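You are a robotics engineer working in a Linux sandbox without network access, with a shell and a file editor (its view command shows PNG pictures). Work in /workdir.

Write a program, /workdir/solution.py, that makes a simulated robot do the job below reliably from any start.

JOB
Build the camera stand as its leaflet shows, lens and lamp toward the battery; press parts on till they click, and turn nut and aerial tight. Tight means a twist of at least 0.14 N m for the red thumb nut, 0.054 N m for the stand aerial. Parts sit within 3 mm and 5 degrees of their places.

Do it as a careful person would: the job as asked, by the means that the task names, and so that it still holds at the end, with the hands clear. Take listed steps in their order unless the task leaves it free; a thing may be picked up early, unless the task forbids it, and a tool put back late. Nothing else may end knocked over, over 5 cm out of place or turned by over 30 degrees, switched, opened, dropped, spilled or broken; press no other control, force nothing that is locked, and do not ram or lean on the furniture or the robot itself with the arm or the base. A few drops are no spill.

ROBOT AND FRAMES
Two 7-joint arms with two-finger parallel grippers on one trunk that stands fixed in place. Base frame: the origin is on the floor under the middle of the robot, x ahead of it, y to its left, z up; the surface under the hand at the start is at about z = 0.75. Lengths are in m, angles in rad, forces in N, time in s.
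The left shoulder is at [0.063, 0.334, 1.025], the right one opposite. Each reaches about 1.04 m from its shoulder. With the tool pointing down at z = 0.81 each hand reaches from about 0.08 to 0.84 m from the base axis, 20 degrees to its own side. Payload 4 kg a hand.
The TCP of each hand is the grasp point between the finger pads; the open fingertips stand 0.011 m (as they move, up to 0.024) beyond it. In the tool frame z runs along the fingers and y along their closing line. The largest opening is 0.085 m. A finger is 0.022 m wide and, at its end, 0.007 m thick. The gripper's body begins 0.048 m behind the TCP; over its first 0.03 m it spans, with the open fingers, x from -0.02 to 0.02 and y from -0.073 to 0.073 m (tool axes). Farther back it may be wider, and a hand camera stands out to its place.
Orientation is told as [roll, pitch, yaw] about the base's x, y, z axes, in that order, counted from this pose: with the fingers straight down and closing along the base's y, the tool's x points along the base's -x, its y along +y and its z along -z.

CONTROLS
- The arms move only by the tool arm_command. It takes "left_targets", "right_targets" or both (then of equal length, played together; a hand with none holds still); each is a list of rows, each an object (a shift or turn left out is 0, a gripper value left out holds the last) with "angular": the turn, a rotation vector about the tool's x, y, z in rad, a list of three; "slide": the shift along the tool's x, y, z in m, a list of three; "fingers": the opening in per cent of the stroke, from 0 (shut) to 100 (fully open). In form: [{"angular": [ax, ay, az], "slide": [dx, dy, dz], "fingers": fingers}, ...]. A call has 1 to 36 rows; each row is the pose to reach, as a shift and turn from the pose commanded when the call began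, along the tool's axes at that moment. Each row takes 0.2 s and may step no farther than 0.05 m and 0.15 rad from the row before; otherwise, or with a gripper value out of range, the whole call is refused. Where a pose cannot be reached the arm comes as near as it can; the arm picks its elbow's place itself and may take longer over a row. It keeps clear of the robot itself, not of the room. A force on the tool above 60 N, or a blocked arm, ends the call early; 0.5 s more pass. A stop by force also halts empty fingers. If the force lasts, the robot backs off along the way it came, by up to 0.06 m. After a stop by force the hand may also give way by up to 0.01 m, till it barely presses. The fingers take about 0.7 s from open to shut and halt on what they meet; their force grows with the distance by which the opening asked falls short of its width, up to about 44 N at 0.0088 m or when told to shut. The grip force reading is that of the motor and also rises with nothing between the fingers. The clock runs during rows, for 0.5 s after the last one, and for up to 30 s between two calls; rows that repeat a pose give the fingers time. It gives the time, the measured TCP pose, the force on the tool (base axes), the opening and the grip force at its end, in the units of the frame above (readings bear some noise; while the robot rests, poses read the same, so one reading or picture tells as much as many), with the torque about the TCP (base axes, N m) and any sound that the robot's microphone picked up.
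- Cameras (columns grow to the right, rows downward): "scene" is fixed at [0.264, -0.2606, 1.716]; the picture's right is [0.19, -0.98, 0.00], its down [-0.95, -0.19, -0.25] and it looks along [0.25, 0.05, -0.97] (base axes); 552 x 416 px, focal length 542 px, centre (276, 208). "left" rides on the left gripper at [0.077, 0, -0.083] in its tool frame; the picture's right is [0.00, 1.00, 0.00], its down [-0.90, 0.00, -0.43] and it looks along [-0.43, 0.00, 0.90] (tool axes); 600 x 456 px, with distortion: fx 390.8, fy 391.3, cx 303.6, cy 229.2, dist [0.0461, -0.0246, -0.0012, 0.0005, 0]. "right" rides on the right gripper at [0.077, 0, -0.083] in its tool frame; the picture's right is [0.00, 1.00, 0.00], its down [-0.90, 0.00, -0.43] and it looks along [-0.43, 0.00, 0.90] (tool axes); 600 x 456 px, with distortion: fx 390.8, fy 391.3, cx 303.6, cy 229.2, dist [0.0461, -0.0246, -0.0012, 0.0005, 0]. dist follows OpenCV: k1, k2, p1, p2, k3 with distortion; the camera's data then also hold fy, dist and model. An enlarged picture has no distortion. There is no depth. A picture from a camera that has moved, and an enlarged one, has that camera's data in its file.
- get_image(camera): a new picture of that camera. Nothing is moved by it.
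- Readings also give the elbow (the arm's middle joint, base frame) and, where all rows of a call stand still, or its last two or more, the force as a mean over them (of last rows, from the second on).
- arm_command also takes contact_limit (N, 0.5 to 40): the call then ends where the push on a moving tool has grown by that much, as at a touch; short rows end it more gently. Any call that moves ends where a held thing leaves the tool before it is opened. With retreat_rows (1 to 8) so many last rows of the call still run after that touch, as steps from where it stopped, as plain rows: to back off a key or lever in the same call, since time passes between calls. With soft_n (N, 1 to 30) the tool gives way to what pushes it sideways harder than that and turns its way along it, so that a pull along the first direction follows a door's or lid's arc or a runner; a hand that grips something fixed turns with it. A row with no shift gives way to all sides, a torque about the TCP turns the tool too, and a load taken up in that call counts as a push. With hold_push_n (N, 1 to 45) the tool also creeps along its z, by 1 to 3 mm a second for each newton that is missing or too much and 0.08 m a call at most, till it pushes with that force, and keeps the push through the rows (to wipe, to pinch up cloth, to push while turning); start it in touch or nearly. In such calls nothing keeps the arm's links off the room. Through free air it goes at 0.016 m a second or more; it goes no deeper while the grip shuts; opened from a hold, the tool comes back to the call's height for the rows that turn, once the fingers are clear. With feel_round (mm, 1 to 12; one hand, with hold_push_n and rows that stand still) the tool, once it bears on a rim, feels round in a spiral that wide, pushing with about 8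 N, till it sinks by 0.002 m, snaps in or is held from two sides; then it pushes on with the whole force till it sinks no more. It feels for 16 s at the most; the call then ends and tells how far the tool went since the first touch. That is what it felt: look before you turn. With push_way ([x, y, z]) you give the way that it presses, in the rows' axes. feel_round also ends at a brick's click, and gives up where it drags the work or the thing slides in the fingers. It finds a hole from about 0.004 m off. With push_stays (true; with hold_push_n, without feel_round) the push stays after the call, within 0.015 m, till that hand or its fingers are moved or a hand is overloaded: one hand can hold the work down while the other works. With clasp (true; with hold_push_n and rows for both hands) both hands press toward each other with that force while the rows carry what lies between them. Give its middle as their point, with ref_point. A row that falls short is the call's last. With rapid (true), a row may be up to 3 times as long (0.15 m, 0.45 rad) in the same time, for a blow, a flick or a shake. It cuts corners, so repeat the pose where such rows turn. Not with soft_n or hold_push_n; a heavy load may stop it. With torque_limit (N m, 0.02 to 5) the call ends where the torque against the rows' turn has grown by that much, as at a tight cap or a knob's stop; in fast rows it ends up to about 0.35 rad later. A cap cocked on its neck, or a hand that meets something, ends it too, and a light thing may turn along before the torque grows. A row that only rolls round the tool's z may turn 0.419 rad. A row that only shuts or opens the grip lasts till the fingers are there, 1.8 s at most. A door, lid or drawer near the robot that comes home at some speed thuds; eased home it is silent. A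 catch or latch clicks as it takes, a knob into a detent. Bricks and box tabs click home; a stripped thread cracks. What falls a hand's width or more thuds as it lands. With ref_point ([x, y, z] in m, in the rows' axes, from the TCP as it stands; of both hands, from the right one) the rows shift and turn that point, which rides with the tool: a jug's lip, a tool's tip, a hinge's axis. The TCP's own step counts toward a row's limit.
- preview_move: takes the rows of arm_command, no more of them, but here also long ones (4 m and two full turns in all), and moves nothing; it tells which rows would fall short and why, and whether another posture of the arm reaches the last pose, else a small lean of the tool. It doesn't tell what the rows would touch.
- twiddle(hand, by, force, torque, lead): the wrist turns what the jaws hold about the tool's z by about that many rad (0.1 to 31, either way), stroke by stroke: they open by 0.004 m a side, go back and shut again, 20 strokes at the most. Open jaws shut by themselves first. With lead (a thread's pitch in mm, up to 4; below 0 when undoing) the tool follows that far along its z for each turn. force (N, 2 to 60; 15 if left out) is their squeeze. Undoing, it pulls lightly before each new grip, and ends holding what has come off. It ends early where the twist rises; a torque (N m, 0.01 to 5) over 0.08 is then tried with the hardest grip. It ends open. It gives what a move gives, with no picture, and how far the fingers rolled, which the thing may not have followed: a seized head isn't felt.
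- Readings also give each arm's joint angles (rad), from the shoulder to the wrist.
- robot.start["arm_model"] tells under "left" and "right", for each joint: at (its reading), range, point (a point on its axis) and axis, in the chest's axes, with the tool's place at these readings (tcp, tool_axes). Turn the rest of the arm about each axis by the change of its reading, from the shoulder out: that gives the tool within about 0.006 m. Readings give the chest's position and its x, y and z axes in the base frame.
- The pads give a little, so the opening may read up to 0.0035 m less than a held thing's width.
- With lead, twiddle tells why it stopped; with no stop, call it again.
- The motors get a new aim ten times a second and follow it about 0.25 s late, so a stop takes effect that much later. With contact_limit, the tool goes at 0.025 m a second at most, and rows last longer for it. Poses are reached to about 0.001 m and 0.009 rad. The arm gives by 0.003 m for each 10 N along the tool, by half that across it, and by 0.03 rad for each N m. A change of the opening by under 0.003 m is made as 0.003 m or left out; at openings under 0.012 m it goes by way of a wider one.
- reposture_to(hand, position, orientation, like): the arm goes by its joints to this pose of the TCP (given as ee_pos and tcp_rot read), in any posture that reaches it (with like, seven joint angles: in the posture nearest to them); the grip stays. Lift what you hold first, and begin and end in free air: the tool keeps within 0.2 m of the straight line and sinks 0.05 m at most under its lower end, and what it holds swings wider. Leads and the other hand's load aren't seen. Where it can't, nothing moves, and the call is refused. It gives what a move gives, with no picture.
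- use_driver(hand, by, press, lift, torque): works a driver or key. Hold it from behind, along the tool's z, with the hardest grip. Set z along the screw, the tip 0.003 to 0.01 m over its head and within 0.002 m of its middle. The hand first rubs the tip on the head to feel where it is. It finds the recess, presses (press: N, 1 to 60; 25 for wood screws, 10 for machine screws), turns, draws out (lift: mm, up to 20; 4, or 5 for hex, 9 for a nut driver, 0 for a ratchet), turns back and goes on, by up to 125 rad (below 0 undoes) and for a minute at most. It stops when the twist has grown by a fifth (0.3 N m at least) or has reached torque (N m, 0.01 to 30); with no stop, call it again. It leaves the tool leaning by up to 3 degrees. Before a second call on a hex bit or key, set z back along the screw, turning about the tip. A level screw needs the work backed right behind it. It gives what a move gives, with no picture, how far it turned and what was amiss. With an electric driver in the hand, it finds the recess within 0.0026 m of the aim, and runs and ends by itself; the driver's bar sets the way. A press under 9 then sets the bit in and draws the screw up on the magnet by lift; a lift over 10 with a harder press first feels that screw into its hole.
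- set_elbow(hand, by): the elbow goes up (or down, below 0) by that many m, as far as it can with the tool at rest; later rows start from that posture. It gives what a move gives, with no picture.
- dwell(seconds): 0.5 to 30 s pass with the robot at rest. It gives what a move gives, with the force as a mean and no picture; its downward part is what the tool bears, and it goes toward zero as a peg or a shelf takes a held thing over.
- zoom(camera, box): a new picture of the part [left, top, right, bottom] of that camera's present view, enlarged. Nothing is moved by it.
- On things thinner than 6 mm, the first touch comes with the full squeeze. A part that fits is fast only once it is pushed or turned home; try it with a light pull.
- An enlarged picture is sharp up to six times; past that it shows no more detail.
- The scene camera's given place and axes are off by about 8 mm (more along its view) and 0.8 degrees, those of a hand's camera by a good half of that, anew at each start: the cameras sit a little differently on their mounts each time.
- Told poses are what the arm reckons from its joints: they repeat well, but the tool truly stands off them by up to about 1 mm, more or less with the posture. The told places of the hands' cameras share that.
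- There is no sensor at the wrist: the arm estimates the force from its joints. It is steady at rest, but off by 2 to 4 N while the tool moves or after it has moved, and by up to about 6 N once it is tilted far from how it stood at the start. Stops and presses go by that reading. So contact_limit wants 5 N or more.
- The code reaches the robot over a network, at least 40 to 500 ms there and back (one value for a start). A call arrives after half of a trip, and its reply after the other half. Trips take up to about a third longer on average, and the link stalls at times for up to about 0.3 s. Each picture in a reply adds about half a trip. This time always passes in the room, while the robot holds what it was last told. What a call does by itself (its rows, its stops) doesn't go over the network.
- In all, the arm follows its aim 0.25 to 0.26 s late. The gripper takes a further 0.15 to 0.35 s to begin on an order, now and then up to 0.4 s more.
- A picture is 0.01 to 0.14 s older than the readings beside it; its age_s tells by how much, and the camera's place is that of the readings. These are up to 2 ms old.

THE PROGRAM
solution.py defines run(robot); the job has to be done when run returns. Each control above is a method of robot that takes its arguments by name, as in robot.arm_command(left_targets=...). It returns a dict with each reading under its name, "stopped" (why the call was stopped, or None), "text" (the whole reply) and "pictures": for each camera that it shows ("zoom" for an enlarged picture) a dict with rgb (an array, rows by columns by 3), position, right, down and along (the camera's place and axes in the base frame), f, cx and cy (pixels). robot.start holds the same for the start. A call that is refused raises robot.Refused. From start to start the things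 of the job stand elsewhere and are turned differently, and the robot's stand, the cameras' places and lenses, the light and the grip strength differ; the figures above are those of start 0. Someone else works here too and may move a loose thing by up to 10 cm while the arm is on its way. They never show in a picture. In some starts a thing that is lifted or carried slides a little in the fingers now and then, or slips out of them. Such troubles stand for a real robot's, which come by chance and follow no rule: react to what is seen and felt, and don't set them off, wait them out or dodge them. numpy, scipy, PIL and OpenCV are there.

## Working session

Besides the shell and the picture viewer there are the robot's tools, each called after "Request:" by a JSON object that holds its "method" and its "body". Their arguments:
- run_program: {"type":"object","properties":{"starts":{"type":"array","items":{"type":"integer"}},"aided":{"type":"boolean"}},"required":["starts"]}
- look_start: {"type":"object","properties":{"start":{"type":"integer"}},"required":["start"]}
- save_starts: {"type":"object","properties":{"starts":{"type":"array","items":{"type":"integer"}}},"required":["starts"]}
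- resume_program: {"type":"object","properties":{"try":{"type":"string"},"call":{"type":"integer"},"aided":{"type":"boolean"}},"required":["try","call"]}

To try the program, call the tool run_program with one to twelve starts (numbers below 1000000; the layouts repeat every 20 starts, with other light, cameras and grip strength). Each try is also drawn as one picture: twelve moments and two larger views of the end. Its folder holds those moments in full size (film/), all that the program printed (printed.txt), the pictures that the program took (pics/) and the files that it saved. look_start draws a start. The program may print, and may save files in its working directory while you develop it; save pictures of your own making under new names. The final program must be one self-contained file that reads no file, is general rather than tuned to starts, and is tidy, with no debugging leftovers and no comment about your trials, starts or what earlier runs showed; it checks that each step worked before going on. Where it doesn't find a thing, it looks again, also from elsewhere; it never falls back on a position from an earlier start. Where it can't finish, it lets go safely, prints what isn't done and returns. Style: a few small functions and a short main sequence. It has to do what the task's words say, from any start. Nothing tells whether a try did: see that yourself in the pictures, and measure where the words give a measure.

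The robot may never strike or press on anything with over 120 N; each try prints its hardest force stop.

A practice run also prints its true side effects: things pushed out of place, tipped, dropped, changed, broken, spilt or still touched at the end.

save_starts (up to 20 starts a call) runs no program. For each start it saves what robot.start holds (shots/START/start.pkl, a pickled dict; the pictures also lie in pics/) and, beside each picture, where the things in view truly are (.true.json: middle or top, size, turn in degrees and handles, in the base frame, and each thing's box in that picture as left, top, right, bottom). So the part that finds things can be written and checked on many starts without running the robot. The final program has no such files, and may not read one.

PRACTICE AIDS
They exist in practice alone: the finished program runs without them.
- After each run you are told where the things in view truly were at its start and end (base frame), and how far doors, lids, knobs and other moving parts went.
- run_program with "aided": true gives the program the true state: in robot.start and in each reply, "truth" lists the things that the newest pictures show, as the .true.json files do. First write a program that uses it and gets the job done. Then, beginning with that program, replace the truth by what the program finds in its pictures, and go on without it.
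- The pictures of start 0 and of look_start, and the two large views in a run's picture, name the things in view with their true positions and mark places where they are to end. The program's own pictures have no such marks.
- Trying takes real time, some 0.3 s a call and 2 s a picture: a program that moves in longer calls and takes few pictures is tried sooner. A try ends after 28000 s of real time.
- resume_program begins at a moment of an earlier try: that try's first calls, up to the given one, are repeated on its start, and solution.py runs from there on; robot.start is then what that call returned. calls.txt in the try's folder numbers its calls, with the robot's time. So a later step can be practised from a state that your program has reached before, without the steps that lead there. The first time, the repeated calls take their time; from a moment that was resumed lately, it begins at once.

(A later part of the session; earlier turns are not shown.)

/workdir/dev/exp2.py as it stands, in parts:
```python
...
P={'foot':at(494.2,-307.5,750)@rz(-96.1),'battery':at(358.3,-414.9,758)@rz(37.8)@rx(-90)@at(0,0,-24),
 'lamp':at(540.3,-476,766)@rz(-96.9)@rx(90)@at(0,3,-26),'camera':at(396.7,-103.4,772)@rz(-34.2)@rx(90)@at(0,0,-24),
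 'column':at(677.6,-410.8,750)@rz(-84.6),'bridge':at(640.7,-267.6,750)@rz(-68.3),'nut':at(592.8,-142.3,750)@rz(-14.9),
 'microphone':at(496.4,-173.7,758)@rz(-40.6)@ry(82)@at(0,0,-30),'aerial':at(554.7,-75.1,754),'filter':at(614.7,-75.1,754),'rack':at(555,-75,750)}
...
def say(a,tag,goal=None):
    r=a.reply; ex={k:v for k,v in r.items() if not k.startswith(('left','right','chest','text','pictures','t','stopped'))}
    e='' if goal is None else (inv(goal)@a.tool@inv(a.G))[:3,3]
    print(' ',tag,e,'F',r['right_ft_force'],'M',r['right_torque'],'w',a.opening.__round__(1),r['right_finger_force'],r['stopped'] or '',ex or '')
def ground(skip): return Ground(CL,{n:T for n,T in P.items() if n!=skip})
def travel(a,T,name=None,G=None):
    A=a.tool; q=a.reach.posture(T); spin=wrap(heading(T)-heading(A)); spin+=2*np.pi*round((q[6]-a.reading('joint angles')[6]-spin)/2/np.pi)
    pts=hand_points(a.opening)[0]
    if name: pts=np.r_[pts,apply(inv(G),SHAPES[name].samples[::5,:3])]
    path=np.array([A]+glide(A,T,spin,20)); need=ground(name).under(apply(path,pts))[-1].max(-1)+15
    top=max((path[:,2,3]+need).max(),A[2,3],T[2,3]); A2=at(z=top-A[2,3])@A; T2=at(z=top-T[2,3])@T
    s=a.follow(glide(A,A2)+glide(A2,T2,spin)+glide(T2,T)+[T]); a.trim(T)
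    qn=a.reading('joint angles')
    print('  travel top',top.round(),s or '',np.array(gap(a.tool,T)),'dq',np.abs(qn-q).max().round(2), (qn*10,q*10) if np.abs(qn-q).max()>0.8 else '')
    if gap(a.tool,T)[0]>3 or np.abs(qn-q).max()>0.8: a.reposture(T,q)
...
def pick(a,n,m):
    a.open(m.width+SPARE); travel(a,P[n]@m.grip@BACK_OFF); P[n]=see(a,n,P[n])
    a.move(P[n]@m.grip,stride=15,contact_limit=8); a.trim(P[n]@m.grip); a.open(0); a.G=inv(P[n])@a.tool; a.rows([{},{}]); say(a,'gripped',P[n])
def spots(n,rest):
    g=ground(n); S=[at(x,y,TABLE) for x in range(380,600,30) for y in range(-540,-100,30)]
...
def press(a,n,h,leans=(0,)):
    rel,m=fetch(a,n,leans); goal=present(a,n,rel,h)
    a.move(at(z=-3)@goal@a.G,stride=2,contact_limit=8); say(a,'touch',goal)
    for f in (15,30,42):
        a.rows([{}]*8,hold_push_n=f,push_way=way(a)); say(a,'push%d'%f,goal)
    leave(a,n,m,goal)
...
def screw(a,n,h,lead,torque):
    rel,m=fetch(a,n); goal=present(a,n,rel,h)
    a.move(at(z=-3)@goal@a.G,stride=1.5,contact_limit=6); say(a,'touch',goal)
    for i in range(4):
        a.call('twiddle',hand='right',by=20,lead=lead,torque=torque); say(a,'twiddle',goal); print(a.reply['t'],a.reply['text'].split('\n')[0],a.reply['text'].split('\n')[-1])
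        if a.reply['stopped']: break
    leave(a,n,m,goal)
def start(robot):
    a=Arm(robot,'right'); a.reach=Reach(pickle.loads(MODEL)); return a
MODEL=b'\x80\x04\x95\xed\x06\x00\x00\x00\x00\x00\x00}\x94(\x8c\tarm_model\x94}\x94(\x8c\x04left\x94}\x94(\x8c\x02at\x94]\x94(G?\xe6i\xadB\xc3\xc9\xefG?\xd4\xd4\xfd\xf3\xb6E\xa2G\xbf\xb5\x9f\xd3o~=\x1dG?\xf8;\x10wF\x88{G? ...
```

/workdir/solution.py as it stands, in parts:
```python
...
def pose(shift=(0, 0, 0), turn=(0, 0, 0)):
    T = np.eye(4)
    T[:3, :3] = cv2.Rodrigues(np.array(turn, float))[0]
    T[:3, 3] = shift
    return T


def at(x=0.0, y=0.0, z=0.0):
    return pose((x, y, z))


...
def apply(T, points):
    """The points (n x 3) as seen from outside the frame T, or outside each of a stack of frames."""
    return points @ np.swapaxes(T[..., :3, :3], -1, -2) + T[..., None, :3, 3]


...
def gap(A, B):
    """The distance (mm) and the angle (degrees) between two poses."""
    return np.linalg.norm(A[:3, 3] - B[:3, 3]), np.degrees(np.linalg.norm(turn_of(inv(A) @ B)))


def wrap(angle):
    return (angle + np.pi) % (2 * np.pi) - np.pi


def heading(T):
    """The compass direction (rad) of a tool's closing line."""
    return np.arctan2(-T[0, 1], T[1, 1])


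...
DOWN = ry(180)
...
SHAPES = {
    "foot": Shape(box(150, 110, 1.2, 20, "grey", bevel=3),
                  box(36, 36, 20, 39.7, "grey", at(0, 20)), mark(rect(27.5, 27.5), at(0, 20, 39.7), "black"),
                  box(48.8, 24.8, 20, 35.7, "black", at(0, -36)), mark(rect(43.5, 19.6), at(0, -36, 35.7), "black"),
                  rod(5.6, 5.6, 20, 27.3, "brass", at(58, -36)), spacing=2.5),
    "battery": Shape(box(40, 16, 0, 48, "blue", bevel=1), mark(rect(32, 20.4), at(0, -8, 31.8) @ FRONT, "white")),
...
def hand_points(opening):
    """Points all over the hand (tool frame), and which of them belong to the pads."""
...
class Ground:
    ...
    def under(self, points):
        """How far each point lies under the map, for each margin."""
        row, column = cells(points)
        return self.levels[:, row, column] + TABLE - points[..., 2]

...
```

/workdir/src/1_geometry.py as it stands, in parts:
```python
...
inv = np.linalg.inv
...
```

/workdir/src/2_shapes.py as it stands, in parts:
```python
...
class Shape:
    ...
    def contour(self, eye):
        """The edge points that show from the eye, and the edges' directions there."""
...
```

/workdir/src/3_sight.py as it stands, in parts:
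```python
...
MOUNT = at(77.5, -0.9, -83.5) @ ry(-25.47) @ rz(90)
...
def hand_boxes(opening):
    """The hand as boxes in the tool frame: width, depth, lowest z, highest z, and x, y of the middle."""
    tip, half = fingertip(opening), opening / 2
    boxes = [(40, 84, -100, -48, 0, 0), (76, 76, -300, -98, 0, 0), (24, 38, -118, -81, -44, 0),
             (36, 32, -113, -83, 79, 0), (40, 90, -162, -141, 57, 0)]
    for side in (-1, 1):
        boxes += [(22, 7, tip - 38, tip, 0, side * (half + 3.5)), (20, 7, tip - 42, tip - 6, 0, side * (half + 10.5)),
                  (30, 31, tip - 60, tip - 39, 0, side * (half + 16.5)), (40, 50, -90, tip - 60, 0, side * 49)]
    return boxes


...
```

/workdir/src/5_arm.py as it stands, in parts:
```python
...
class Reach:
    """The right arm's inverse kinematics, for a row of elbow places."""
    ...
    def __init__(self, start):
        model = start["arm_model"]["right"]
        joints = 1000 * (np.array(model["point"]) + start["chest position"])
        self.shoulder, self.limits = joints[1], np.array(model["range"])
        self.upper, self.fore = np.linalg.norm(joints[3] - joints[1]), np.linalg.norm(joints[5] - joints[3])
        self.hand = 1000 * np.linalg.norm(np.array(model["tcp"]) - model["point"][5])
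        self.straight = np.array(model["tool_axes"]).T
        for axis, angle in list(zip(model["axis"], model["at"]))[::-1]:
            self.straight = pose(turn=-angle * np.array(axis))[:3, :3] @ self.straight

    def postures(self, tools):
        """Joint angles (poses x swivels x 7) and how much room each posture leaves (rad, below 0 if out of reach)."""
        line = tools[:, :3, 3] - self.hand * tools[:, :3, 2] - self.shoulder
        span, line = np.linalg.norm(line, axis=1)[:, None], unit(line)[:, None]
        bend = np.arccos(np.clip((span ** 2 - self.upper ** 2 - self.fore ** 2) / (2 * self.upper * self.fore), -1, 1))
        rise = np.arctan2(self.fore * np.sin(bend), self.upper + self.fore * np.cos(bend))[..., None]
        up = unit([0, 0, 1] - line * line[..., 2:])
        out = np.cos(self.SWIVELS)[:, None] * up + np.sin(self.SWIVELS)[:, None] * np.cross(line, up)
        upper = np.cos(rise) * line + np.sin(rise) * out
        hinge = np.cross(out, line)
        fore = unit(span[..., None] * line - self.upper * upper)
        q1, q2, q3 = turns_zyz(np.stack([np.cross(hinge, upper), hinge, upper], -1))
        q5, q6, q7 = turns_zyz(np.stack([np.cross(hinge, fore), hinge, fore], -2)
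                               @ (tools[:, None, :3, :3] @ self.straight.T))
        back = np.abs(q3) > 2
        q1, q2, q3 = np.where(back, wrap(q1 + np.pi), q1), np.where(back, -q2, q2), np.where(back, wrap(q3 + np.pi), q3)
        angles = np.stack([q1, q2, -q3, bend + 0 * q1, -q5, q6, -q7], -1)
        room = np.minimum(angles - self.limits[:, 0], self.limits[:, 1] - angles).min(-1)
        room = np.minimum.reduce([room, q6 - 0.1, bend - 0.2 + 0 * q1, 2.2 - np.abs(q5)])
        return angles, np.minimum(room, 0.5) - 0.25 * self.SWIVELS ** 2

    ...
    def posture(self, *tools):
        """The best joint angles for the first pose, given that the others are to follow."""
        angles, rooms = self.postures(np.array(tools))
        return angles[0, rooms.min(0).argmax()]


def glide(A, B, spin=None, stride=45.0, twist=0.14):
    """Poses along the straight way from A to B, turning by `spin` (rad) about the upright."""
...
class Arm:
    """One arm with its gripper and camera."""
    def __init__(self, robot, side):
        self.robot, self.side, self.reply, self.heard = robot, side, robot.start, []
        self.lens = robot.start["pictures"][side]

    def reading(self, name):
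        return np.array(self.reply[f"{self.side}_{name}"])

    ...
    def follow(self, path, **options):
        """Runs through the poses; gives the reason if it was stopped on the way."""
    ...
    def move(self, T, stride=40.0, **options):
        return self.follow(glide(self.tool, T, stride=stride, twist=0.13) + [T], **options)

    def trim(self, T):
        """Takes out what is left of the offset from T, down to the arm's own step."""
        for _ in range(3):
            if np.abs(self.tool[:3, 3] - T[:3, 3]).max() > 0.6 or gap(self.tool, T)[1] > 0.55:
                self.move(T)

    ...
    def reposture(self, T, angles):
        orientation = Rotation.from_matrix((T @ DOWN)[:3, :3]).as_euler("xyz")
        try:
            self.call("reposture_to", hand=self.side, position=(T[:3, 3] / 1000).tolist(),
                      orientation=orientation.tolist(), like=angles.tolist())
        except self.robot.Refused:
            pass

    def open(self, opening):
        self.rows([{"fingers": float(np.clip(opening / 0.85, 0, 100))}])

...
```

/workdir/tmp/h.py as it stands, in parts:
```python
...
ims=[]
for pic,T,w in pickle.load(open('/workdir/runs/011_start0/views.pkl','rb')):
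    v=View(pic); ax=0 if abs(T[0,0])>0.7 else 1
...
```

View /workdir/tmp/a.png

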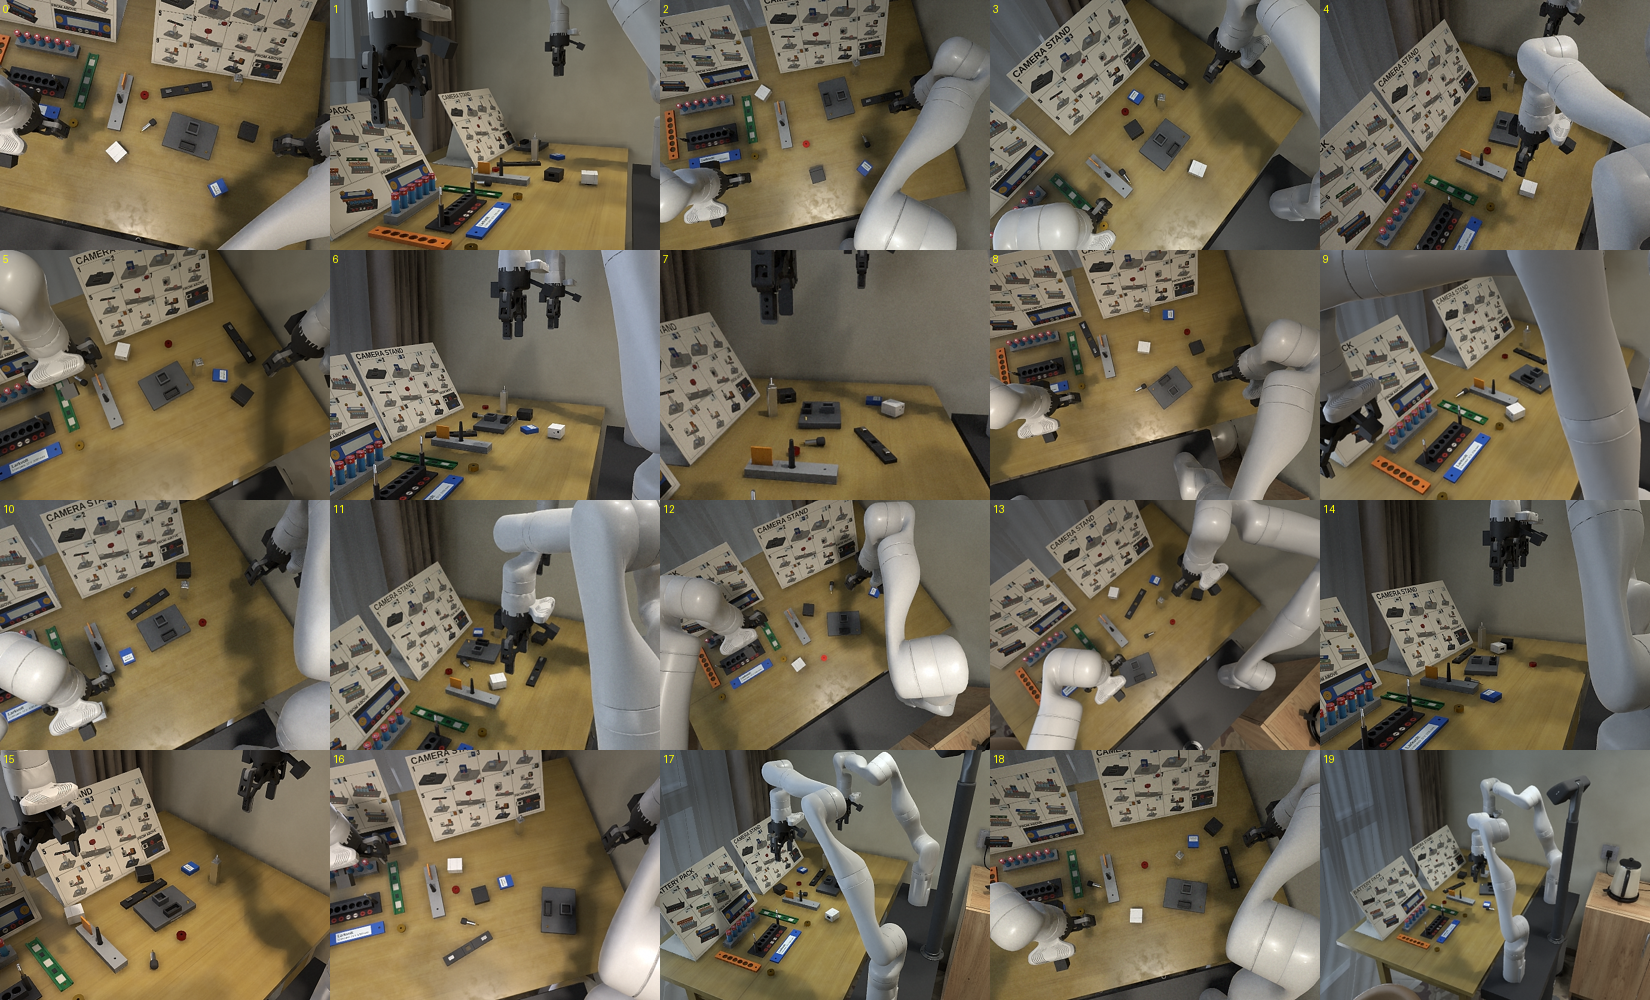

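```bash
cd /workdir && cat src/[1-6]*.py > tmp/core.py && cat > tmp/w.py <<'E'
import sys; sys.path.insert(0,'tmp')
from core import *
import json,pickle
np.set_printoptions(precision=1,suppress=True)
st=pickle.load(open('shots/0/start.pkl','rb')); R=Reach(st); print(R.shoulder,R.upper,R.fore,R.hand)
for n in ['033','050']:
    p=json.load(open(f'runs/012_start0/pics/{n}_zoom.json'))
    T=np.eye(4); T[:3,:3]=np.array([p['right'],p['down'],p['along']]).T; T[:3,3]=1000*np.array(p['position'])
    t=T@inv(MOUNT); print(t[:3,3],t[:3,2]*100,'wrist',t[:3,3]-R.hand*t[:3,2],'x',t[:3,0]*100)
from PIL import Image
W=Image.new('RGB',(5*330,4*260))
for k in range(20):
    p=pickle.load(open(f'shots/{k}/start.pkl','rb'))['pictures']['scene']
    xs=np.linspace(1100,60,260); ys=np.linspace(380,-940,330); X,Y=np.meshgrid(xs,ys,indexing='ij')
    Pw=np.stack([X,Y,0*X+750],-1)/1000-np.array(p['position'])
    d=Pw@np.array(p['along']); u=p['cx']+p['f']*(Pw@np.array(p['right']))/d; v=p['cy']+p['f']*(Pw@np.array(p['down']))/d
    im=cv2.remap(p['rgb'],u.astype('f4'),v.astype('f4'),cv2.INTER_LINEAR)
    im=np.clip(im*1.4,0,255).astype('u1')
    for y in (-600,-700,-800):
        c=int((380-y)/1320*329); im[::4,c]=(255,0,0) if y!=-700 else (0,255,0)
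    for x in (200,900):
        c=int((1100-x)/1040*259); im[c,::4]=(255,0,0)
    cv2.putText(im,str(k),(3,15),0,.5,(255,255,0)); W.paste(Image.fromarray(im),((k%5)*330,(k//5)*260))
W.save('tmp/a.png')
E
python3 tmp/w.py
```

```text
[  60.1 -335.3 1025.1] 420.72400692140207 314.3884698903571 309.50025848131367
[ 439.2 -524.4  853.9] [ 14.   40.4 -90.4] wrist [ 395.8 -649.4 1133.7] x [25.4 86.8 42.7]
[ 459.7 -564.4  870. ] [-31.5  26.9 -91. ] wrist [ 557.2 -647.8 1151.7] x [ 82.5 -39.6 -40.3]
```

View /workdir/tmp/a.png

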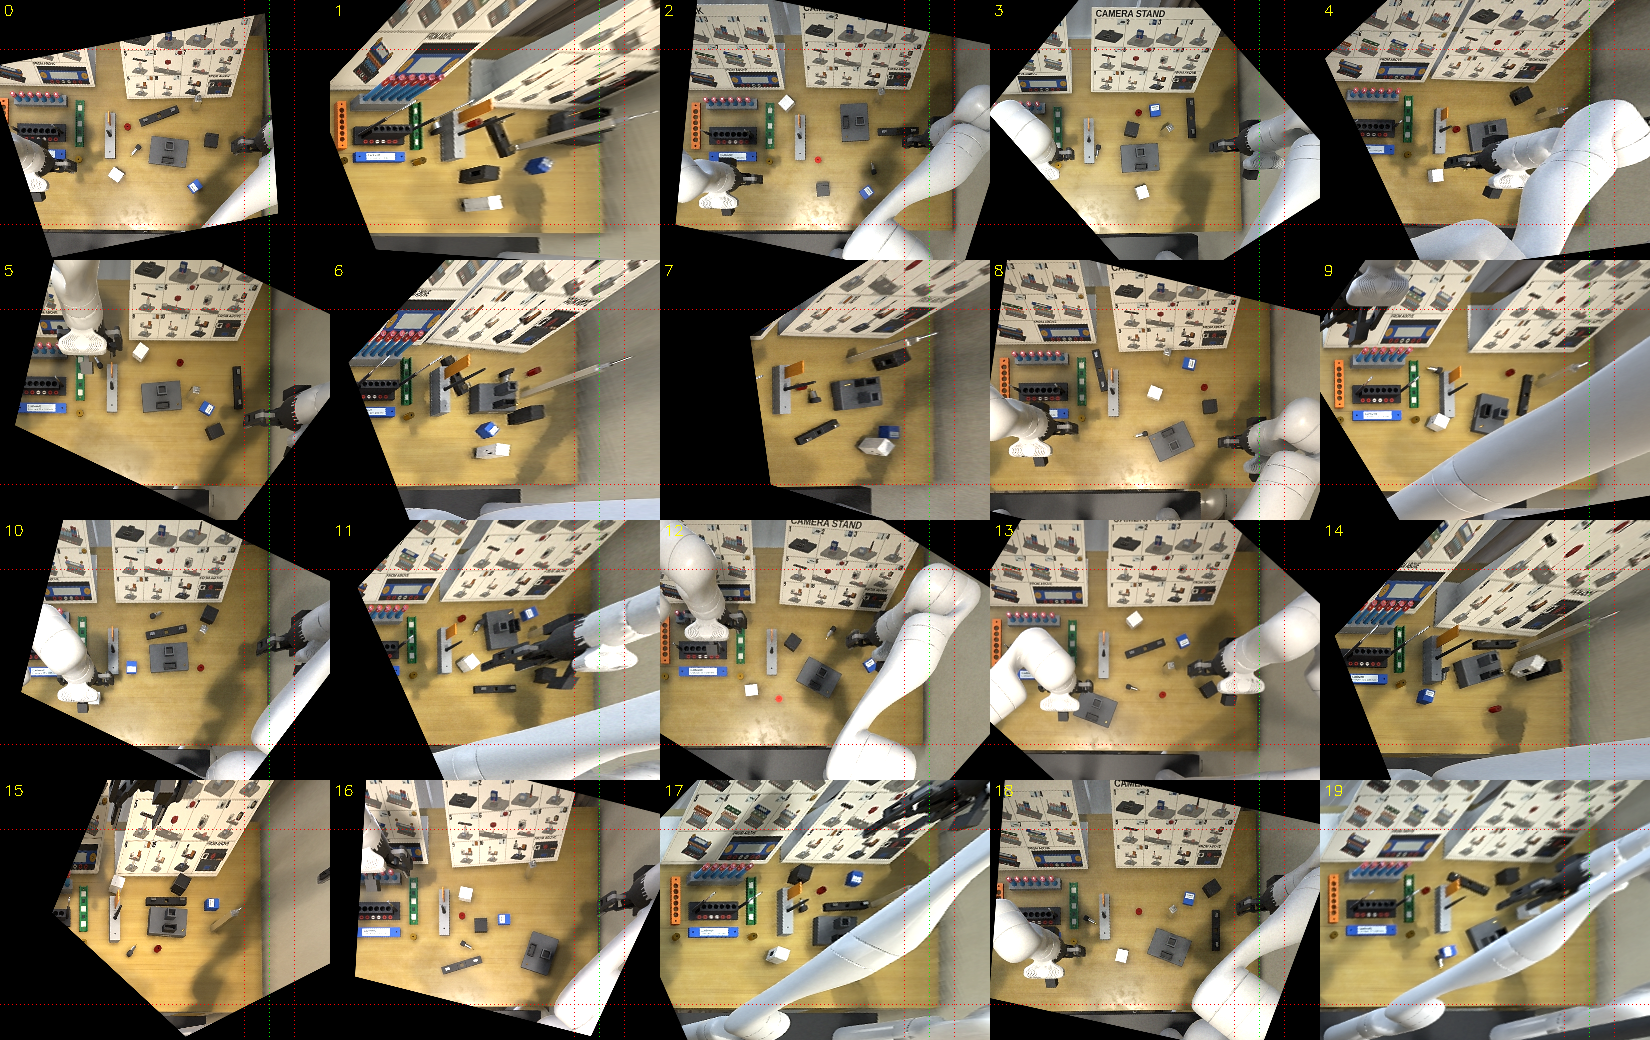

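```bash
cd /workdir && cat > tmp/w2.py <<'E'
import json,glob,numpy as np
names=['stand foot','stand battery','stand column','stand bridge','red thumb nut','stand camera','stand lamp','plug-in microphone']
for k in range(20):
    T={}
    for f in glob.glob(f'shots/{k}/pics/*.true.json'):
        d=json.load(open(f))
        for t in (d if isinstance(d,list) else d.get('things',d)): T[t['name']]=t
    ry=(T.get('stand aerial') or T.get('lamp filter'))['centre'][1]; e=ry-0.6
    print(k,'rack',ry,'|',' '.join(f"{n.split()[-1][:4]} {T[n]['centre'][0]*1000:.0f},{(T[n]['centre'][1]-e)*1000:.0f},{T[n]['yaw']:.0f}" if n in T else '-' for n in names),'| leaf',T['camera stand leaflet']['centre'][0],round(T['camera stand leaflet']['centre'][1]-e,3))
E
python3 tmp/w2.py
```

```text
Traceback (most recent call last):
  File "/workdir/tmp/w2.py", line 9, in <module>
    print(k,'rack',ry,'|',' '.join(f"{n.split()[-1][:4]} {T[n]['centre'][0]*1000:.0f},{(T[n]['centre'][1]-e)*1000:.0f},{T[n]['yaw']:.0f}" if n in T else '-' for n in names),'| leaf',T['camera stand leaflet']['centre'][0],round(T['camera stand leaflet']['centre'][1]-e,3))
                                                                                                                                                                                      ~^^^^^^^^^^^^^^^^^^^^^^^^
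KeyError: 'camera stand leaflet'
```

```bash
cd /workdir && sed -i "s/,'| leaf',.*$/)/" tmp/w2.py && python3 tmp/w2.py
```

```text
0 rack -0.075 | foot 495,367,-96 batt 359,260,-142 colu 678,263,-85 brid 641,407,-68 nut 593,533,-15 came 397,572,-34 lamp 541,199,-97 micr 497,501,-171
1 rack -0.075 | foot 585,125,84 batt 442,264,55 colu 520,315,-88 brid 559,402,-156 nut 611,506,-53 came 290,532,98 lamp 401,523,-8 micr 597,654,-56
2 rack -0.175 | foot 616,382,-177 batt 335,334,37 colu 712,287,-74 brid 581,206,-88 nut 466,529,-1 came 688,653,46 lamp 346,509,-85 micr 436,309,-39
3 rack -0.025 | foot 483,397,-88 batt 676,331,97 colu 585,295,-60 brid 644,183,-178 nut 667,398,-116 came 345,394,-73 lamp 597,428,76 micr 511,567,-141
4 rack -0.075 | foot 542,404,-79 batt 396,345,-75 colu 620,197,-81 brid 505,195,-66 nut 565,531,38 came 375,617,-83 lamp 700,281,30 micr 420,476,-166
5 rack -0.075 | foot 525,409,-85 batt 483,233,-30 colu 529,296,-99 brid 565,113,4 nut 658,339,29 came 689,492,-126 lamp 392,203,25 micr 660,658,-44
6 rack -0.075 | foot 525,385,-90 batt 401,400,-44 colu 550,224,-94 brid 626,526,27 nut 639,199,131 came 308,419,173 lamp 454,265,93 micr 611,323,-121
7 rack -0.075 | foot 537,316,96 batt 389,184,-93 colu 672,317,-62 brid 393,456,116 nut 568,519,118 came 338,269,-130 lamp 660,198,27 micr 534,474,-72
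8 rack -0.125 | foot 366,377,114 batt 667,305,-14 colu 682,394,-107 brid 647,652,-168 nut 575,247,16 came 550,439,158 lamp 498,229,-174 micr 392,498,154
9 rack -0.125 | foot 475,433,167 batt 426,147,171 colu 605,219,-119 brid 556,282,169 nut 645,343,9 came 442,650,154 lamp 365,288,-124 micr 661,651,121
10 rack -0.075 | foot 530,381,-87 batt 493,528,-92 colu 609,264,-122 brid 634,389,100 nut 489,254,53 came 369,674,-94 lamp 694,223,-25 micr 703,426,-17
11 rack -0.075 | foot 638,375,7 batt 703,255,-158 colu 618,239,-88 brid 402,395,-89 nut 687,526,65 came 500,517,128 lamp 451,210,171 micr 649,463,154
12 rack -0.075 | foot 455,412,-119 batt 504,204,123 colu 610,287,-79 brid 479,115,12 nut 370,571,103 came 402,679,6 lamp 593,516,53 micr 632,365,-165
13 rack -0.075 | foot 346,631,-110 batt 615,286,-65 colu 499,353,-81 brid 587,435,-70 nut 402,366,76 came 690,481,38 lamp 422,187,-57 micr 428,482,-28
14 rack -0.075 | foot 521,411,-73 batt 409,622,75 colu 612,202,-114 brid 631,328,-88 nut 362,332,162 came 526,236,60 lamp 517,154,12 micr 493,552,-121
15 rack -0.075 | foot 544,384,-94 batt 620,199,179 colu 524,187,-79 brid 635,385,-90 nut 436,423,172 came 688,594,161 lamp 695,333,152 micr 431,525,-87
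16 rack -0.075 | foot 391,222,161 batt 527,363,-178 colu 705,265,-73 brid 347,532,-73 nut 543,530,151 came 622,514,-12 lamp 501,456,-88 micr 423,509,-67
17 rack -0.075 | foot 478,409,-91 batt 687,328,-104 colu 588,240,-87 brid 581,358,-87 nut 641,456,64 came 379,643,-20 lamp 696,549,71 micr 587,531,-48
18 rack -0.075 | foot 431,345,-112 batt 625,263,77 colu 561,338,-56 brid 497,156,-1 nut 576,463,19 came 397,533,-104 lamp 662,173,32 micr 543,657,-69
19 rack -0.075 | foot 430,424,24 batt 389,579,-167 colu 513,208,-128 brid 659,495,-114 nut 631,665,-151 came 539,283,-86 lamp 674,358,-87 micr 349,609,148
```

```bash
cd /workdir
grep '^MODEL=' dev/exp2.py > dev/model.py && sed -i '/^MODEL=/d' dev/exp2.py
python3 - <<'E'
import re
s=open('src/5_arm.py').read()
s=s.replace('''        self.straight = np.array(model["tool_axes"]).T
''','''        self.straight, self.wall = np.array(model["tool_axes"]).T, -600.0
''')
s=s.replace('''        room = np.minimum.reduce([room, q6 - 0.1, bend - 0.2 + 0 * q1, 2.2 - np.abs(q5)])
''','''        aside = self.shoulder[1] + np.minimum(span * line[..., 1], self.upper * upper[..., 1] - 30) - self.wall
        room = np.minimum.reduce([room, q6 - 0.1, bend - 0.2 + 0 * q1, 2.2 - np.abs(q5), (aside - 55) / 150])
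''')
open('src/5_arm.py','w').write(s)
s=open('src/3_sight.py').read()
s=s.replace('''             (36, 32, -113, -83, 79, 0), (40, 90, -162, -141, 57, 0)]''','''             (36, 32, -113, -83, 79, 0), (40, 90, -162, -141, 57, 0)]''')
s=open('dev/exp2.py').read()
a=s.index('def travel'); b=s.index('def see')
s=s[:a]+'''class Stop(Exception): pass
def upright(T):
    U=pose(T[:3,3],(0,0,heading(T)))@DOWN; return U
def travel(a,T,name=None,G=None):
    A=a.tool; q=a.reach.posture(T); UA,UT=upright(A),upright(T)
    spin=wrap(heading(T)-heading(A)); spin+=2*np.pi*round((q[6]-a.reading('joint angles')[6]-spin)/2/np.pi)
    pts=hand_points(a.opening)[0]
    if name: pts=np.r_[pts,apply(inv(G),SHAPES[name].samples[::5,:3])]
    path=np.array([A]+glide(A,UA)+glide(UA,UT,spin,20)+glide(UT,T)); need=ground(name).under(apply(path,pts))[-1].max(-1)+15
    top=max((path[:,2,3]+need).max(),A[2,3],T[2,3]); up=lambda X:at(z=top-X[2,3])@X
    s=a.follow(glide(A,up(A))+glide(up(A),up(UA))+glide(up(UA),up(UT),spin)+glide(up(UT),up(T))+glide(up(T),T)+[T])
    if s: say(a,'STOP'); raise Stop(s)
    a.trim(T); qn=a.reading('joint angles')
    print('  travel top',top.round(),np.array(gap(a.tool,T)),'dq',np.abs(qn-q).max().round(2),'elbow',a.reading('elbow')*1000, (qn*10,q*10) if np.abs(qn-q).max()>0.8 else '')
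    if gap(a.tool,T)[0]>3 or np.abs(qn-q).max()>0.8: a.reposture(T,q)
'''+s[b:]
s=s.replace("a.reach=Reach(pickle.loads(MODEL)); return a","a.reach=Reach(pickle.loads(MODEL)); a.reach.wall=-680; return a")
s=s.replace("say(a,'gripped',P[n])","say(a,'gripped',P[n])\n    if abs(a.opening-m.width)>4: raise Stop('missed')")
s=s.replace("a=Arm(robot,'right'); a.reach","robot.start.setdefault('pictures',{}); robot.start['pictures']={'right':dict(rgb=np.zeros((456,600,3)),f=390.8,cx=303.6,cy=229.2),'left':0}; a=Arm(robot,'right'); a.reach")
open('dev/exp2.py','w').write(s)
E
cat > mk.sh <<'E'
#!/bin/bash
# usage: mk.sh extra files...
cd /workdir; cat src/[1-6]*.py "$@" > solution.py
E
chmod +x mk.sh
cat > tmp/t.py <<'E'
def run(robot):
    a=start(robot); l=Arm(robot,'left'); l.move(at(380,420,1100)@DOWN)
    try:
        press(a,'battery',16)
        screw(a,'aerial',8,0.75,0.07)
        press(a,'column',20)
        press(a,'bridge',25)
        screw(a,'nut',16,1.0,0.2)
    except Stop as e: print('STOP',e)
E
./mk.sh dev/exp2.py dev/model.py tmp/t.py; python3 -c "import solution"
```

```text
(no output)
```

Request:
{"method": "run_program", "body": {"starts": [0]}}

```text
start 0: the program ran to its end; ended at 503 s after 132 calls; force stops 0; side effects: none; picture: runs/013_start0/film.png
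truly, at the start (base frame, m): stand foot middle [0.495, -0.308, 0.77], turned -96.0 degrees; stand bridge middle [0.641, -0.268, 0.759], turned -68.0 degrees; lamp filter middle [0.615, -0.075, 0.781], turned 0.0 degrees; stand battery middle [0.359, -0.415, 0.758], turned -142.0 degrees; stand aerial middle [0.555, -0.075, 0.791], turned -90.0 degrees; stand column middle [0.678, -0.412, 0.805], turned -85.0 degrees; red thumb nut middle [0.593, -0.142, 0.757], turned -15.0 degrees; stand camera middle [0.397, -0.103, 0.768], turned -34.0 degrees; stand lamp middle [0.541, -0.476, 0.766], turned -97.0 degrees; plug-in microphone middle [0.497, -0.174, 0.758], turned -171.0 degrees; thumb nut middle [0.46, 0.05, 0.757], turned -90.0 degrees; pack cover middle [0.48, 0.2, 0.754], turned -90.0 degrees; contact board middle [0.605, 0.05, 0.754], turned 0.0 degrees; pack base middle [0.565, 0.2, 0.8], turned -90.0 degrees; battery cell middle [0.69, 0.119, 0.786], turned -90.0 degrees; battery cell middle [0.69, 0.152, 0.786], turned -90.0 degrees
truly, at the end (base frame, m): stand foot middle [0.495, -0.308, 0.77], turned -96.0 degrees; stand bridge middle [0.515, -0.31, 0.865], turned -97.0 degrees; lamp filter middle [0.615, -0.075, 0.781], turned 0.0 degrees; stand battery middle [0.459, -0.304, 0.794], turned 84.0 degrees; stand aerial middle [0.452, -0.361, 0.808], turned -166.0 degrees; stand column middle [0.514, -0.31, 0.825], turned 174.0 degrees; red thumb nut middle [0.514, -0.31, 0.872], turned -70.0 degrees; stand camera middle [0.397, -0.103, 0.768], turned -34.0 degrees; stand lamp middle [0.541, -0.476, 0.766], turned -97.0 degrees; plug-in microphone middle [0.497, -0.174, 0.758], turned -171.0 degrees; camera stand leaflet middle [0.811, -0.345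, 0.883], turned -88.0 degrees; thumb nut middle [0.46, 0.05, 0.757], turned -90.0 degrees; cell spacer middle [0.605, 0.35, 0.755], turned 0.0 degrees; pack cover middle [0.48, 0.2, 0.754], turned -90.0 degrees; contact board middle [0.605, 0.05, 0.754], turned 0.0 degrees; pack base middle [0.565, 0.2, 0.8], turned -90.0 degrees
-0.1] 0.74
  left  F [-0.5, 0.5, -0.5] M [-0.07, -0.06, 0.03] w 42.1 0.0  
== bridge 250.2
 mount 0.8 30
  travel top 935.0 [0.6 0.3] dq 0.36 elbow [ 378.9 -360.  1298. ] 
  see bridge [ 0.  -0.1 -0. ] [0.  0.  0.1] 0.75
  gripped [0. 0. 0.] F [-0.2, 0.7, 0.5] M [-0.24, -0.18, 0.02] w 29.9 43.3  
  travel top 941.0 [0.5 0.4] dq 0.3 elbow [ 254.1 -368.  1395.8] 
  see bridge [ 0.2  0.2 -0.4] [ 0.   0.2 -0.1] 0.9
  see foot [-0.4  0.3 -0. ] [ 0.  -0.  -0.1] 0.61
  above [-0.1 -0.1 28.1] F [-0.9, 0.0, -1.1] M [0.09, -0.34, 0.25] w 29.9 43.7  
  touch [ 0.1  0.1 -0.2] F [-1.8, 0.3, 4.6] M [0.13, 0.04, 0.26] w 29.9 43.9  
  push15 [ 0.1  0.  -0.3] F [-4.2, -0.3, 14.2] M [0.2, 0.23, 0.24] w 29.9 43.9  
  push30 [ 0.   0.1 -0.4] F [-8.7, -0.9, 29.3] M [0.21, 0.29, 0.22] w 29.9 43.2  
  push42 [ 0.   0.3 -3.9] F [-10.4, -0.6, 39.3] M [-0.02, 0.56, 0.07] w 29.9 43.5  
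  open [-0.1  0.1 -3.9] F [-0.7, 0.5, -1.3] M [-0.07, -0.12, 0.13] w 48.2 0.1  
  see bridge [-0.2 -0.1 -1.1] [-0.4 -0.7  0.2] 0.85
  left  F [0.0, 0.6, 0.4] M [-0.12, -0.04, -0.12] w 48.2 0.1  
== nut 288.0
 mount 0.8 25.7
  travel top 936.0 [0.5 0.3] dq 0.32 elbow [ 327.9 -188.1 1317. ] 
  see nut [-0.  -0.2  0. ] [ 0.   0.  10.3] 0.97
  gripped [ 0. -0.  0.] F [-1.1, 1.0, 0.3] M [-0.07, -0.17, 0.11] w 26.6 43.9  
  travel top 942.0 [0.8 0.3] dq 0.59 elbow [ 249.2 -248.9 1392.1] 
  see nut [0.4 0.4 0.3] [1.  0.5 0. ] 1.0
  see foot [-0.1  0.2 -0. ] [ 0.  -0.   0.1] 0.55
  above [-0.1 -0.  19.2] F [-0.9, 0.6, 1.2] M [0.09, -0.09, 0.18] w 26.6 44.0  
  touch [ 0.4 -0.4  7.3] F [-1.0, -0.5, 0.3] M [0.11, 0.02, 0.22] w 26.6 44.1 stopped in row 12 (right hand): the force on the tool changed by as much as was asked; the commanded pose now lies on the row's line, as far along as the tool got 
  twiddle [-0.5 -1.3  5.4] F [0.2, 1.9, -0.3] M [-0.24, 0.1, 0.23] w 40.0 0.1  {'fingers rolled': 13.963, 'strokes': 5}
373.2 t: 373.2 strokes: 5
  twiddle [ 0.6 -0.   4.3] F [-0.2, -0.2, -0.1] M [0.05, -0.18, 0.25] w 38.2 0.0  {'fingers rolled': 12.566, 'strokes': 5}
432.7 t: 432.7 strokes: 5
  twiddle [0.3 0.2 3.4] F [-0.3, 0.7, -0.4] M [-0.05, -0.13, 0.13] w 38.2 0.2 the twist at the wrist rose to the torque asked for {'fingers rolled': 11.205, 'strokes': 6}
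500.3 t: 500.3 stopped: the twist at the wrist rose to the torque asked for
  open [0.3 0.2 3.4] F [-0.3, 0.9, -0.3] M [-0.06, -0.12, 0.13] w 43.9 0.2  
  see nut [-0.1  0.1  1.2] [0.3 0.2 0.2] 0.87
  left  F [0.3, 0.3, -2.3] M [0.07, -0.03, 0.16] w 43.9 0.1
```

```bash
cd /workdir && head -62 runs/013_start0/printed.txt | cut -c1-210
```

```text
== battery 0.0
 move 1.4 0 0 [ 400.9 -562.2  758. ]
  travel top 1067.0 [0.6 0.2] dq 0.28 elbow [ 210.1 -345.1 1418. ] 
  see battery [-0.4  0.  -0.1] [-0.  -0.1  0. ] 1.0
  gripped [0. 0. 0.] F [0.2, 1.6, 0.4] M [-0.23, 0.05, 0.15] w 40.0 43.3  
  travel top 800.0 [0.6 0.2] dq 0.07 elbow [ 307.  -381.9 1361. ] 
  see battery [ 0.1 -0.3 -0.1] [-1.2  0.   0. ] 0.96
  down [ 0.  -0.3 -0.2] F [0.0, -0.3, 0.6] M [0.22, 0.03, 0.22] w 40.0 43.7 stopped in row 6 (right hand): the force on the tool changed by as much as was asked; the commanded pose now lies on the row's line, a
 move 0.0 -35 55 [ 410. -540.  750.]
  travel top 840.0 [0.6 0.2] dq 0.05 elbow [ 328.2 -326.  1349.9] 
  see battery [0.3 0.  0.1] [ 0.   0.2 -0. ] 0.99
  gripped [-0. -0. -0.] F [-1.0, 1.9, 0.1] M [-0.26, -0.33, 0.23] w 40.0 43.9  
  travel top 813.0 [0.4 0.2] dq 0.74 elbow [ 383.   -96.  1159.1] 
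  see battery [-0.1 -0.1 -0.3] [ 0.3 -0.   0. ] 1.0
  down [0.2 0.4 0.1] F [-2.1, 2.3, 1.1] M [-0.24, -0.45, 0.32] w 40.0 43.7 stopped in row 7 (right hand): the force on the tool changed by as much as was asked; the commanded pose now lies on the row's line, as
 mount 0.3 40
  travel top 862.0 [0.5 0.1] dq 0.76 elbow [ 284.9 -340.1 1379.9] 
  see battery [ 0.2  0.4 -0. ] [ 0.  -0.  -0.1] 0.98
  gripped [ 0.  0. -0.] F [-0.3, 1.5, -0.5] M [-0.13, 0.0, 0.08] w 40.0 43.8  
  travel top 868.0 [0.6 0.2] dq 0.19 elbow [ 256. -295. 1396.] 
  see battery [-0.1  0.8 -0.9] [0.4 0.  0. ] 0.85
  see foot [-0.   0.3 -0. ] [ 0.  0. -0.] 0.85
  above [-0.2  1.  18.8] F [-1.6, 0.5, 0.9] M [-0.01, -0.25, 0.2] w 40.0 43.4  
  touch [-0.  -0.3  3.1] F [-1.4, 0.7, 0.0] M [0.07, -0.15, 0.18] w 40.0 43.6 stopped in row 11 (right hand): the force on the tool changed by as much as was asked; the commanded pose now lies on the row's line
  push15 [ 0.1 -0.4 -0.9] F [-4.1, -1.8, 13.7] M [0.4, 0.0, 0.1] w 40.0 43.9  {'heard': 'snap'}
  push30 [ 0.1 -0.3 -1.2] F [-8.9, -2.5, 30.8] M [0.47, 0.12, -0.05] w 40.0 43.6  
  push42 [ 0.1 -0.3 -1.3] F [-11.6, -1.9, 41.7] M [0.07, 0.2, 0.15] w 40.0 43.8  
  open [ 0.2 -0.3 -1.2] F [0.0, 0.5, -0.8] M [0.04, 0.13, 0.13] w 57.6 0.1  
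  see battery [ 0.3 -2.1 -0.9] [-2.4 -0.3  0.2] 0.9
  left  F [-0.3, 0.0, -0.5] M [0.01, 0.03, -0.04] w 57.6 0.2  
== aerial 92.6
 mount 0.2 13
  travel top 887.0 [0.3 0.2] dq 0.16 elbow [ 303.1 -184.  1336.1] 
  see aerial [ 0.5 -0.1 -0. ] [ -0.    0.  -11.1] 0.83
  gripped [ 0. -0. -0.] F [0.4, 0.1, -0.3] M [-0.07, -0.01, 0.08] w 12.2 44.1  
  travel top 904.0 [0.5 0.3] dq 0.58 elbow [ 264.8 -267.9 1387. ] 
  see aerial [-0.3  0.1 -0.1] [-0.   0.9 -0. ] 0.81
  see foot [ 0.3 -0.7 -0. ] [-0.   0.   0.2] 0.67
  above [-0.3  0.9 11. ] F [-0.5, 0.9, 0.0] M [-0.2, -0.1, 0.12] w 12.2 43.9  
  touch [ 0.4 -0.1  3.1] F [-1.3, 1.2, -0.3] M [-0.17, -0.14, 0.08] w 12.2 44.0 stopped in row 9 (right hand): the force on the tool changed by as much as was asked; the commanded pose now lies on the row's lin
  twiddle [-0.7 -1.7  0.1] F [-0.1, 0.0, 0.1] M [0.13, 0.1, 0.07] w 18.7 0.1  {'fingers rolled': 14.835, 'strokes': 6}
176.3 t: 176.3 strokes: 6
  twiddle [-0.6 -0.4 -0.6] F [-0.8, 0.5, -0.6] M [-0.15, -0.01, 0.05] w 18.7 0.0 the twist at the wrist rose to the torque asked for {'fingers rolled': 3.822, 'strokes': 4}
212.9 t: 212.9 stopped: the twist at the wrist rose to the torque asked for
  open [-0.7 -0.3 -0.6] F [-0.9, 0.7, -0.6] M [-0.18, -0.03, 0.06] w 31.0 0.1  
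  see aerial [-0.5 -0.3  0.3] [-0.5  0.1  0. ] 0.82
  left  F [-1.4, 0.3, -1.2] M [0.06, -0.15, 0.09] w 31.0 0.0  
== column 215.3
 mount 0.0 24
  travel top 916.0 [0.8 0.3] dq 0.29 elbow [ 374.1 -417.  1292.1] 
  see column [-0.  0. -0.] [-0.  -0.   0.4] 0.81
  gripped [-0.  -0.1 -0. ] F [0.7, -0.1, 0.8] M [0.18, -0.02, 0.09] w 24.1 44.1  
  travel top 905.0 [0.5 0.3] dq 0.11 elbow [ 267.8 -312.1 1389.8] 
  see column [ 0.2  0.1 -0.5] [-0.2  0.5 -0. ] 0.91
  see foot [ 0.1 -0.1 -0. ] [-0.  -0.  -0.3] 0.61
  above [ 0.3  0.3 23.1] F [-0.2, 0.9, -1.3] M [0.03, -0.09, 0.13] w 24.1 43.1  
  touch [-0.3 -0.1  1. ] F [0.4, 0.5, 0.7] M [-0.08, 0.04, 0.12] w 24.1 44.1 stopped in row 15 (right hand): the force on the tool changed by as much as was asked; the commanded pose now lies on the row's line,
  push15 [-0.5 -0.3  0.8] F [-3.1, 0.1, 14.3] M [-0.09, 0.22, 0.15] w 24.1 44.4  
  push30 [ 0.2  0.2 -0.3] F [-10.2, -1.2, 29.9] M [0.0, 0.18, 0.14] w 24.1 43.4  {'heard': 'snap'}
  push42 [-1.3 -0.1 -4. ] F [-11.9, -0.2, 40.3] M [-0.21, -0.06, 0.13] w 24.1 44.1  
  open [-1.3  0.  -4.1] F [-1.2, 1.1, -0.2] M [-0.18, -0.29, 0.12] w 42.1 0.1  
  see column [ 0.2 -0.4 -0.5] [ 0.   0.1 -0.1] 0.74
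```

View /workdir/runs/013_start0/film.png

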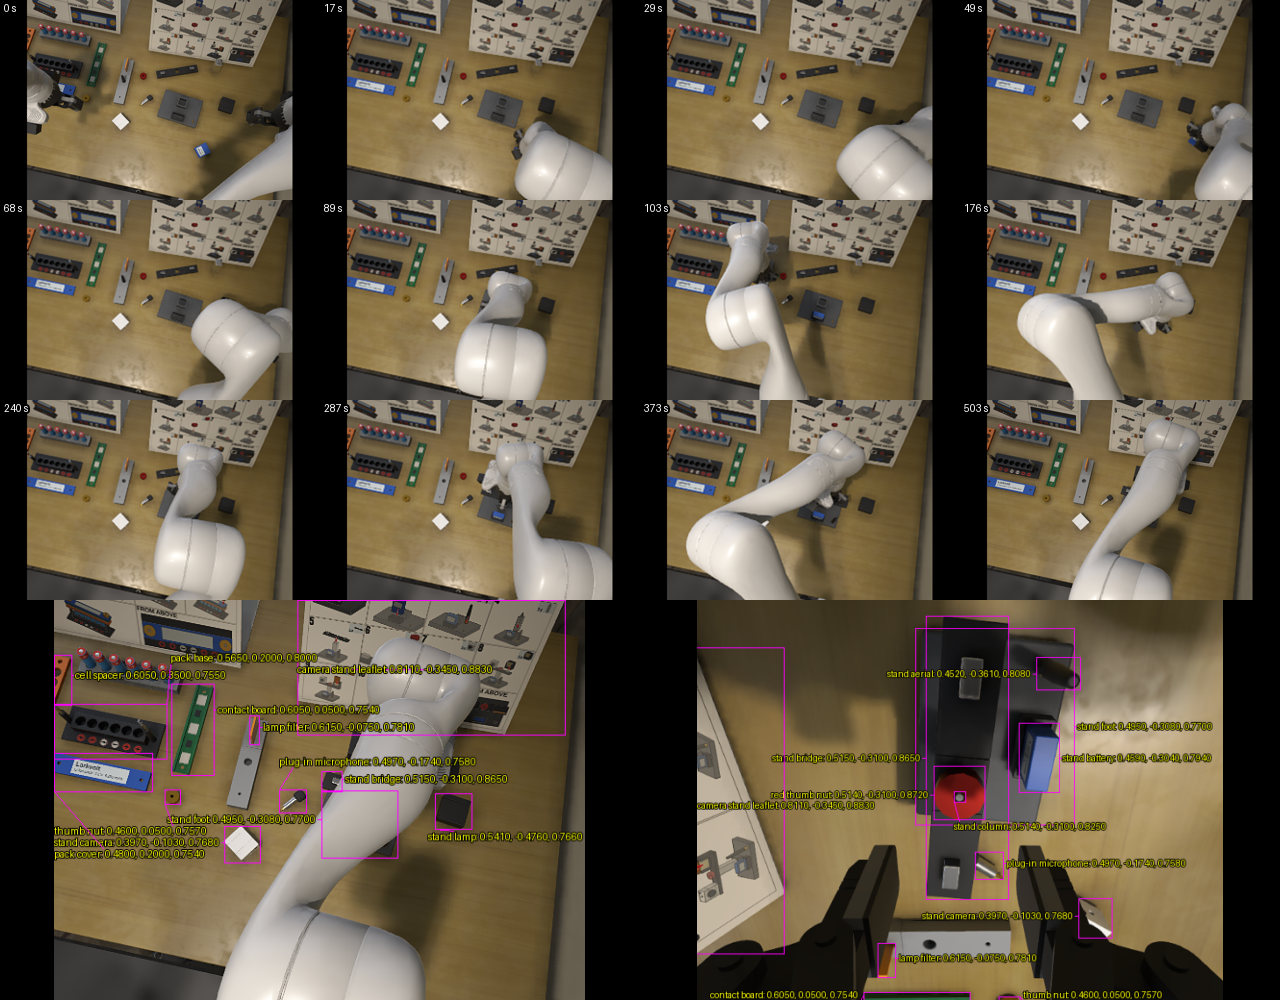

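```bash
cd /workdir && cat > dev/show.py <<'E'
import sys,pickle; sys.path.insert(0,'/workdir/tmp')
import os; os.system('cd /workdir; cat src/[1-6]*.py > tmp/core.py')
from core import *
from PIL import Image
def overlay(rgb,f,c,cam,items,col=(0,255,0)):
    im=np.clip((rgb/255.)**0.7*255*1.1,0,255).astype('u1').copy()
    for n,T in items:
        p,_=SHAPES[n].contour((inv(T)@cam)[:3,3]); s=apply(inv(cam)@T,p); px=c+f*s[:,:2]/s[:,2:]
        for u,v in px:
            if 0<=u<im.shape[1]-1 and 0<=v<im.shape[0]-1: im[int(round(v)),int(round(u))]=col
    return im
def sheet(ims,cols,w,h,out='/workdir/tmp/a.png',labels=None):
    rows=(len(ims)+cols-1)//cols; W=Image.new('RGB',(cols*w,rows*h))
    for k,i in enumerate(ims):
        s=min(w/i.shape[1],h/i.shape[0]); i=cv2.resize(i,None,fx=s,fy=s,interpolation=cv2.INTER_AREA) if s!=1 else i.copy()
        cv2.putText(i,str(labels[k] if labels else k),(3,14),0,.5,(255,255,0)); W.paste(Image.fromarray(i),((k%cols)*w,(k//cols)*h))
    W.save(out)
if __name__=='__main__':
    L=pickle.load(open(sys.argv[1]+'/views.pkl','rb')); C=pose([2.9862,0.3529,2.5936],np.array([-3.7804,-0.9696,-2.6369])/1000)
    idx=eval(sys.argv[2]) if len(sys.argv)>2 else range(len(L)); idx=list(idx)
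    cols=int(sys.argv[3]) if len(sys.argv)>3 else 3; w=int(sys.argv[4]) if len(sys.argv)>4 else 600
    sheet([overlay(L[i][1],L[i][2],L[i][3],L[i][4]@C,[(L[i][0],L[i][5])]) for i in idx],cols,w,int(w*.76),labels=[f'{i} {L[i][0]}' for i in idx])
E
python3 dev/show.py runs/013_start0 "range(2,22)" 5 340; ls pics tmp | head -60
```

```text
pics:

tmp:
a.png
b.png
c.png
core.py
d.png
eye0.pkl
h.py
m1.py
m2.py
row0.png
row1.png
row2.png
scenes0.png
scenes12.png
scenes18.png
scenes6.png
t.py
w.py
w2.py
```

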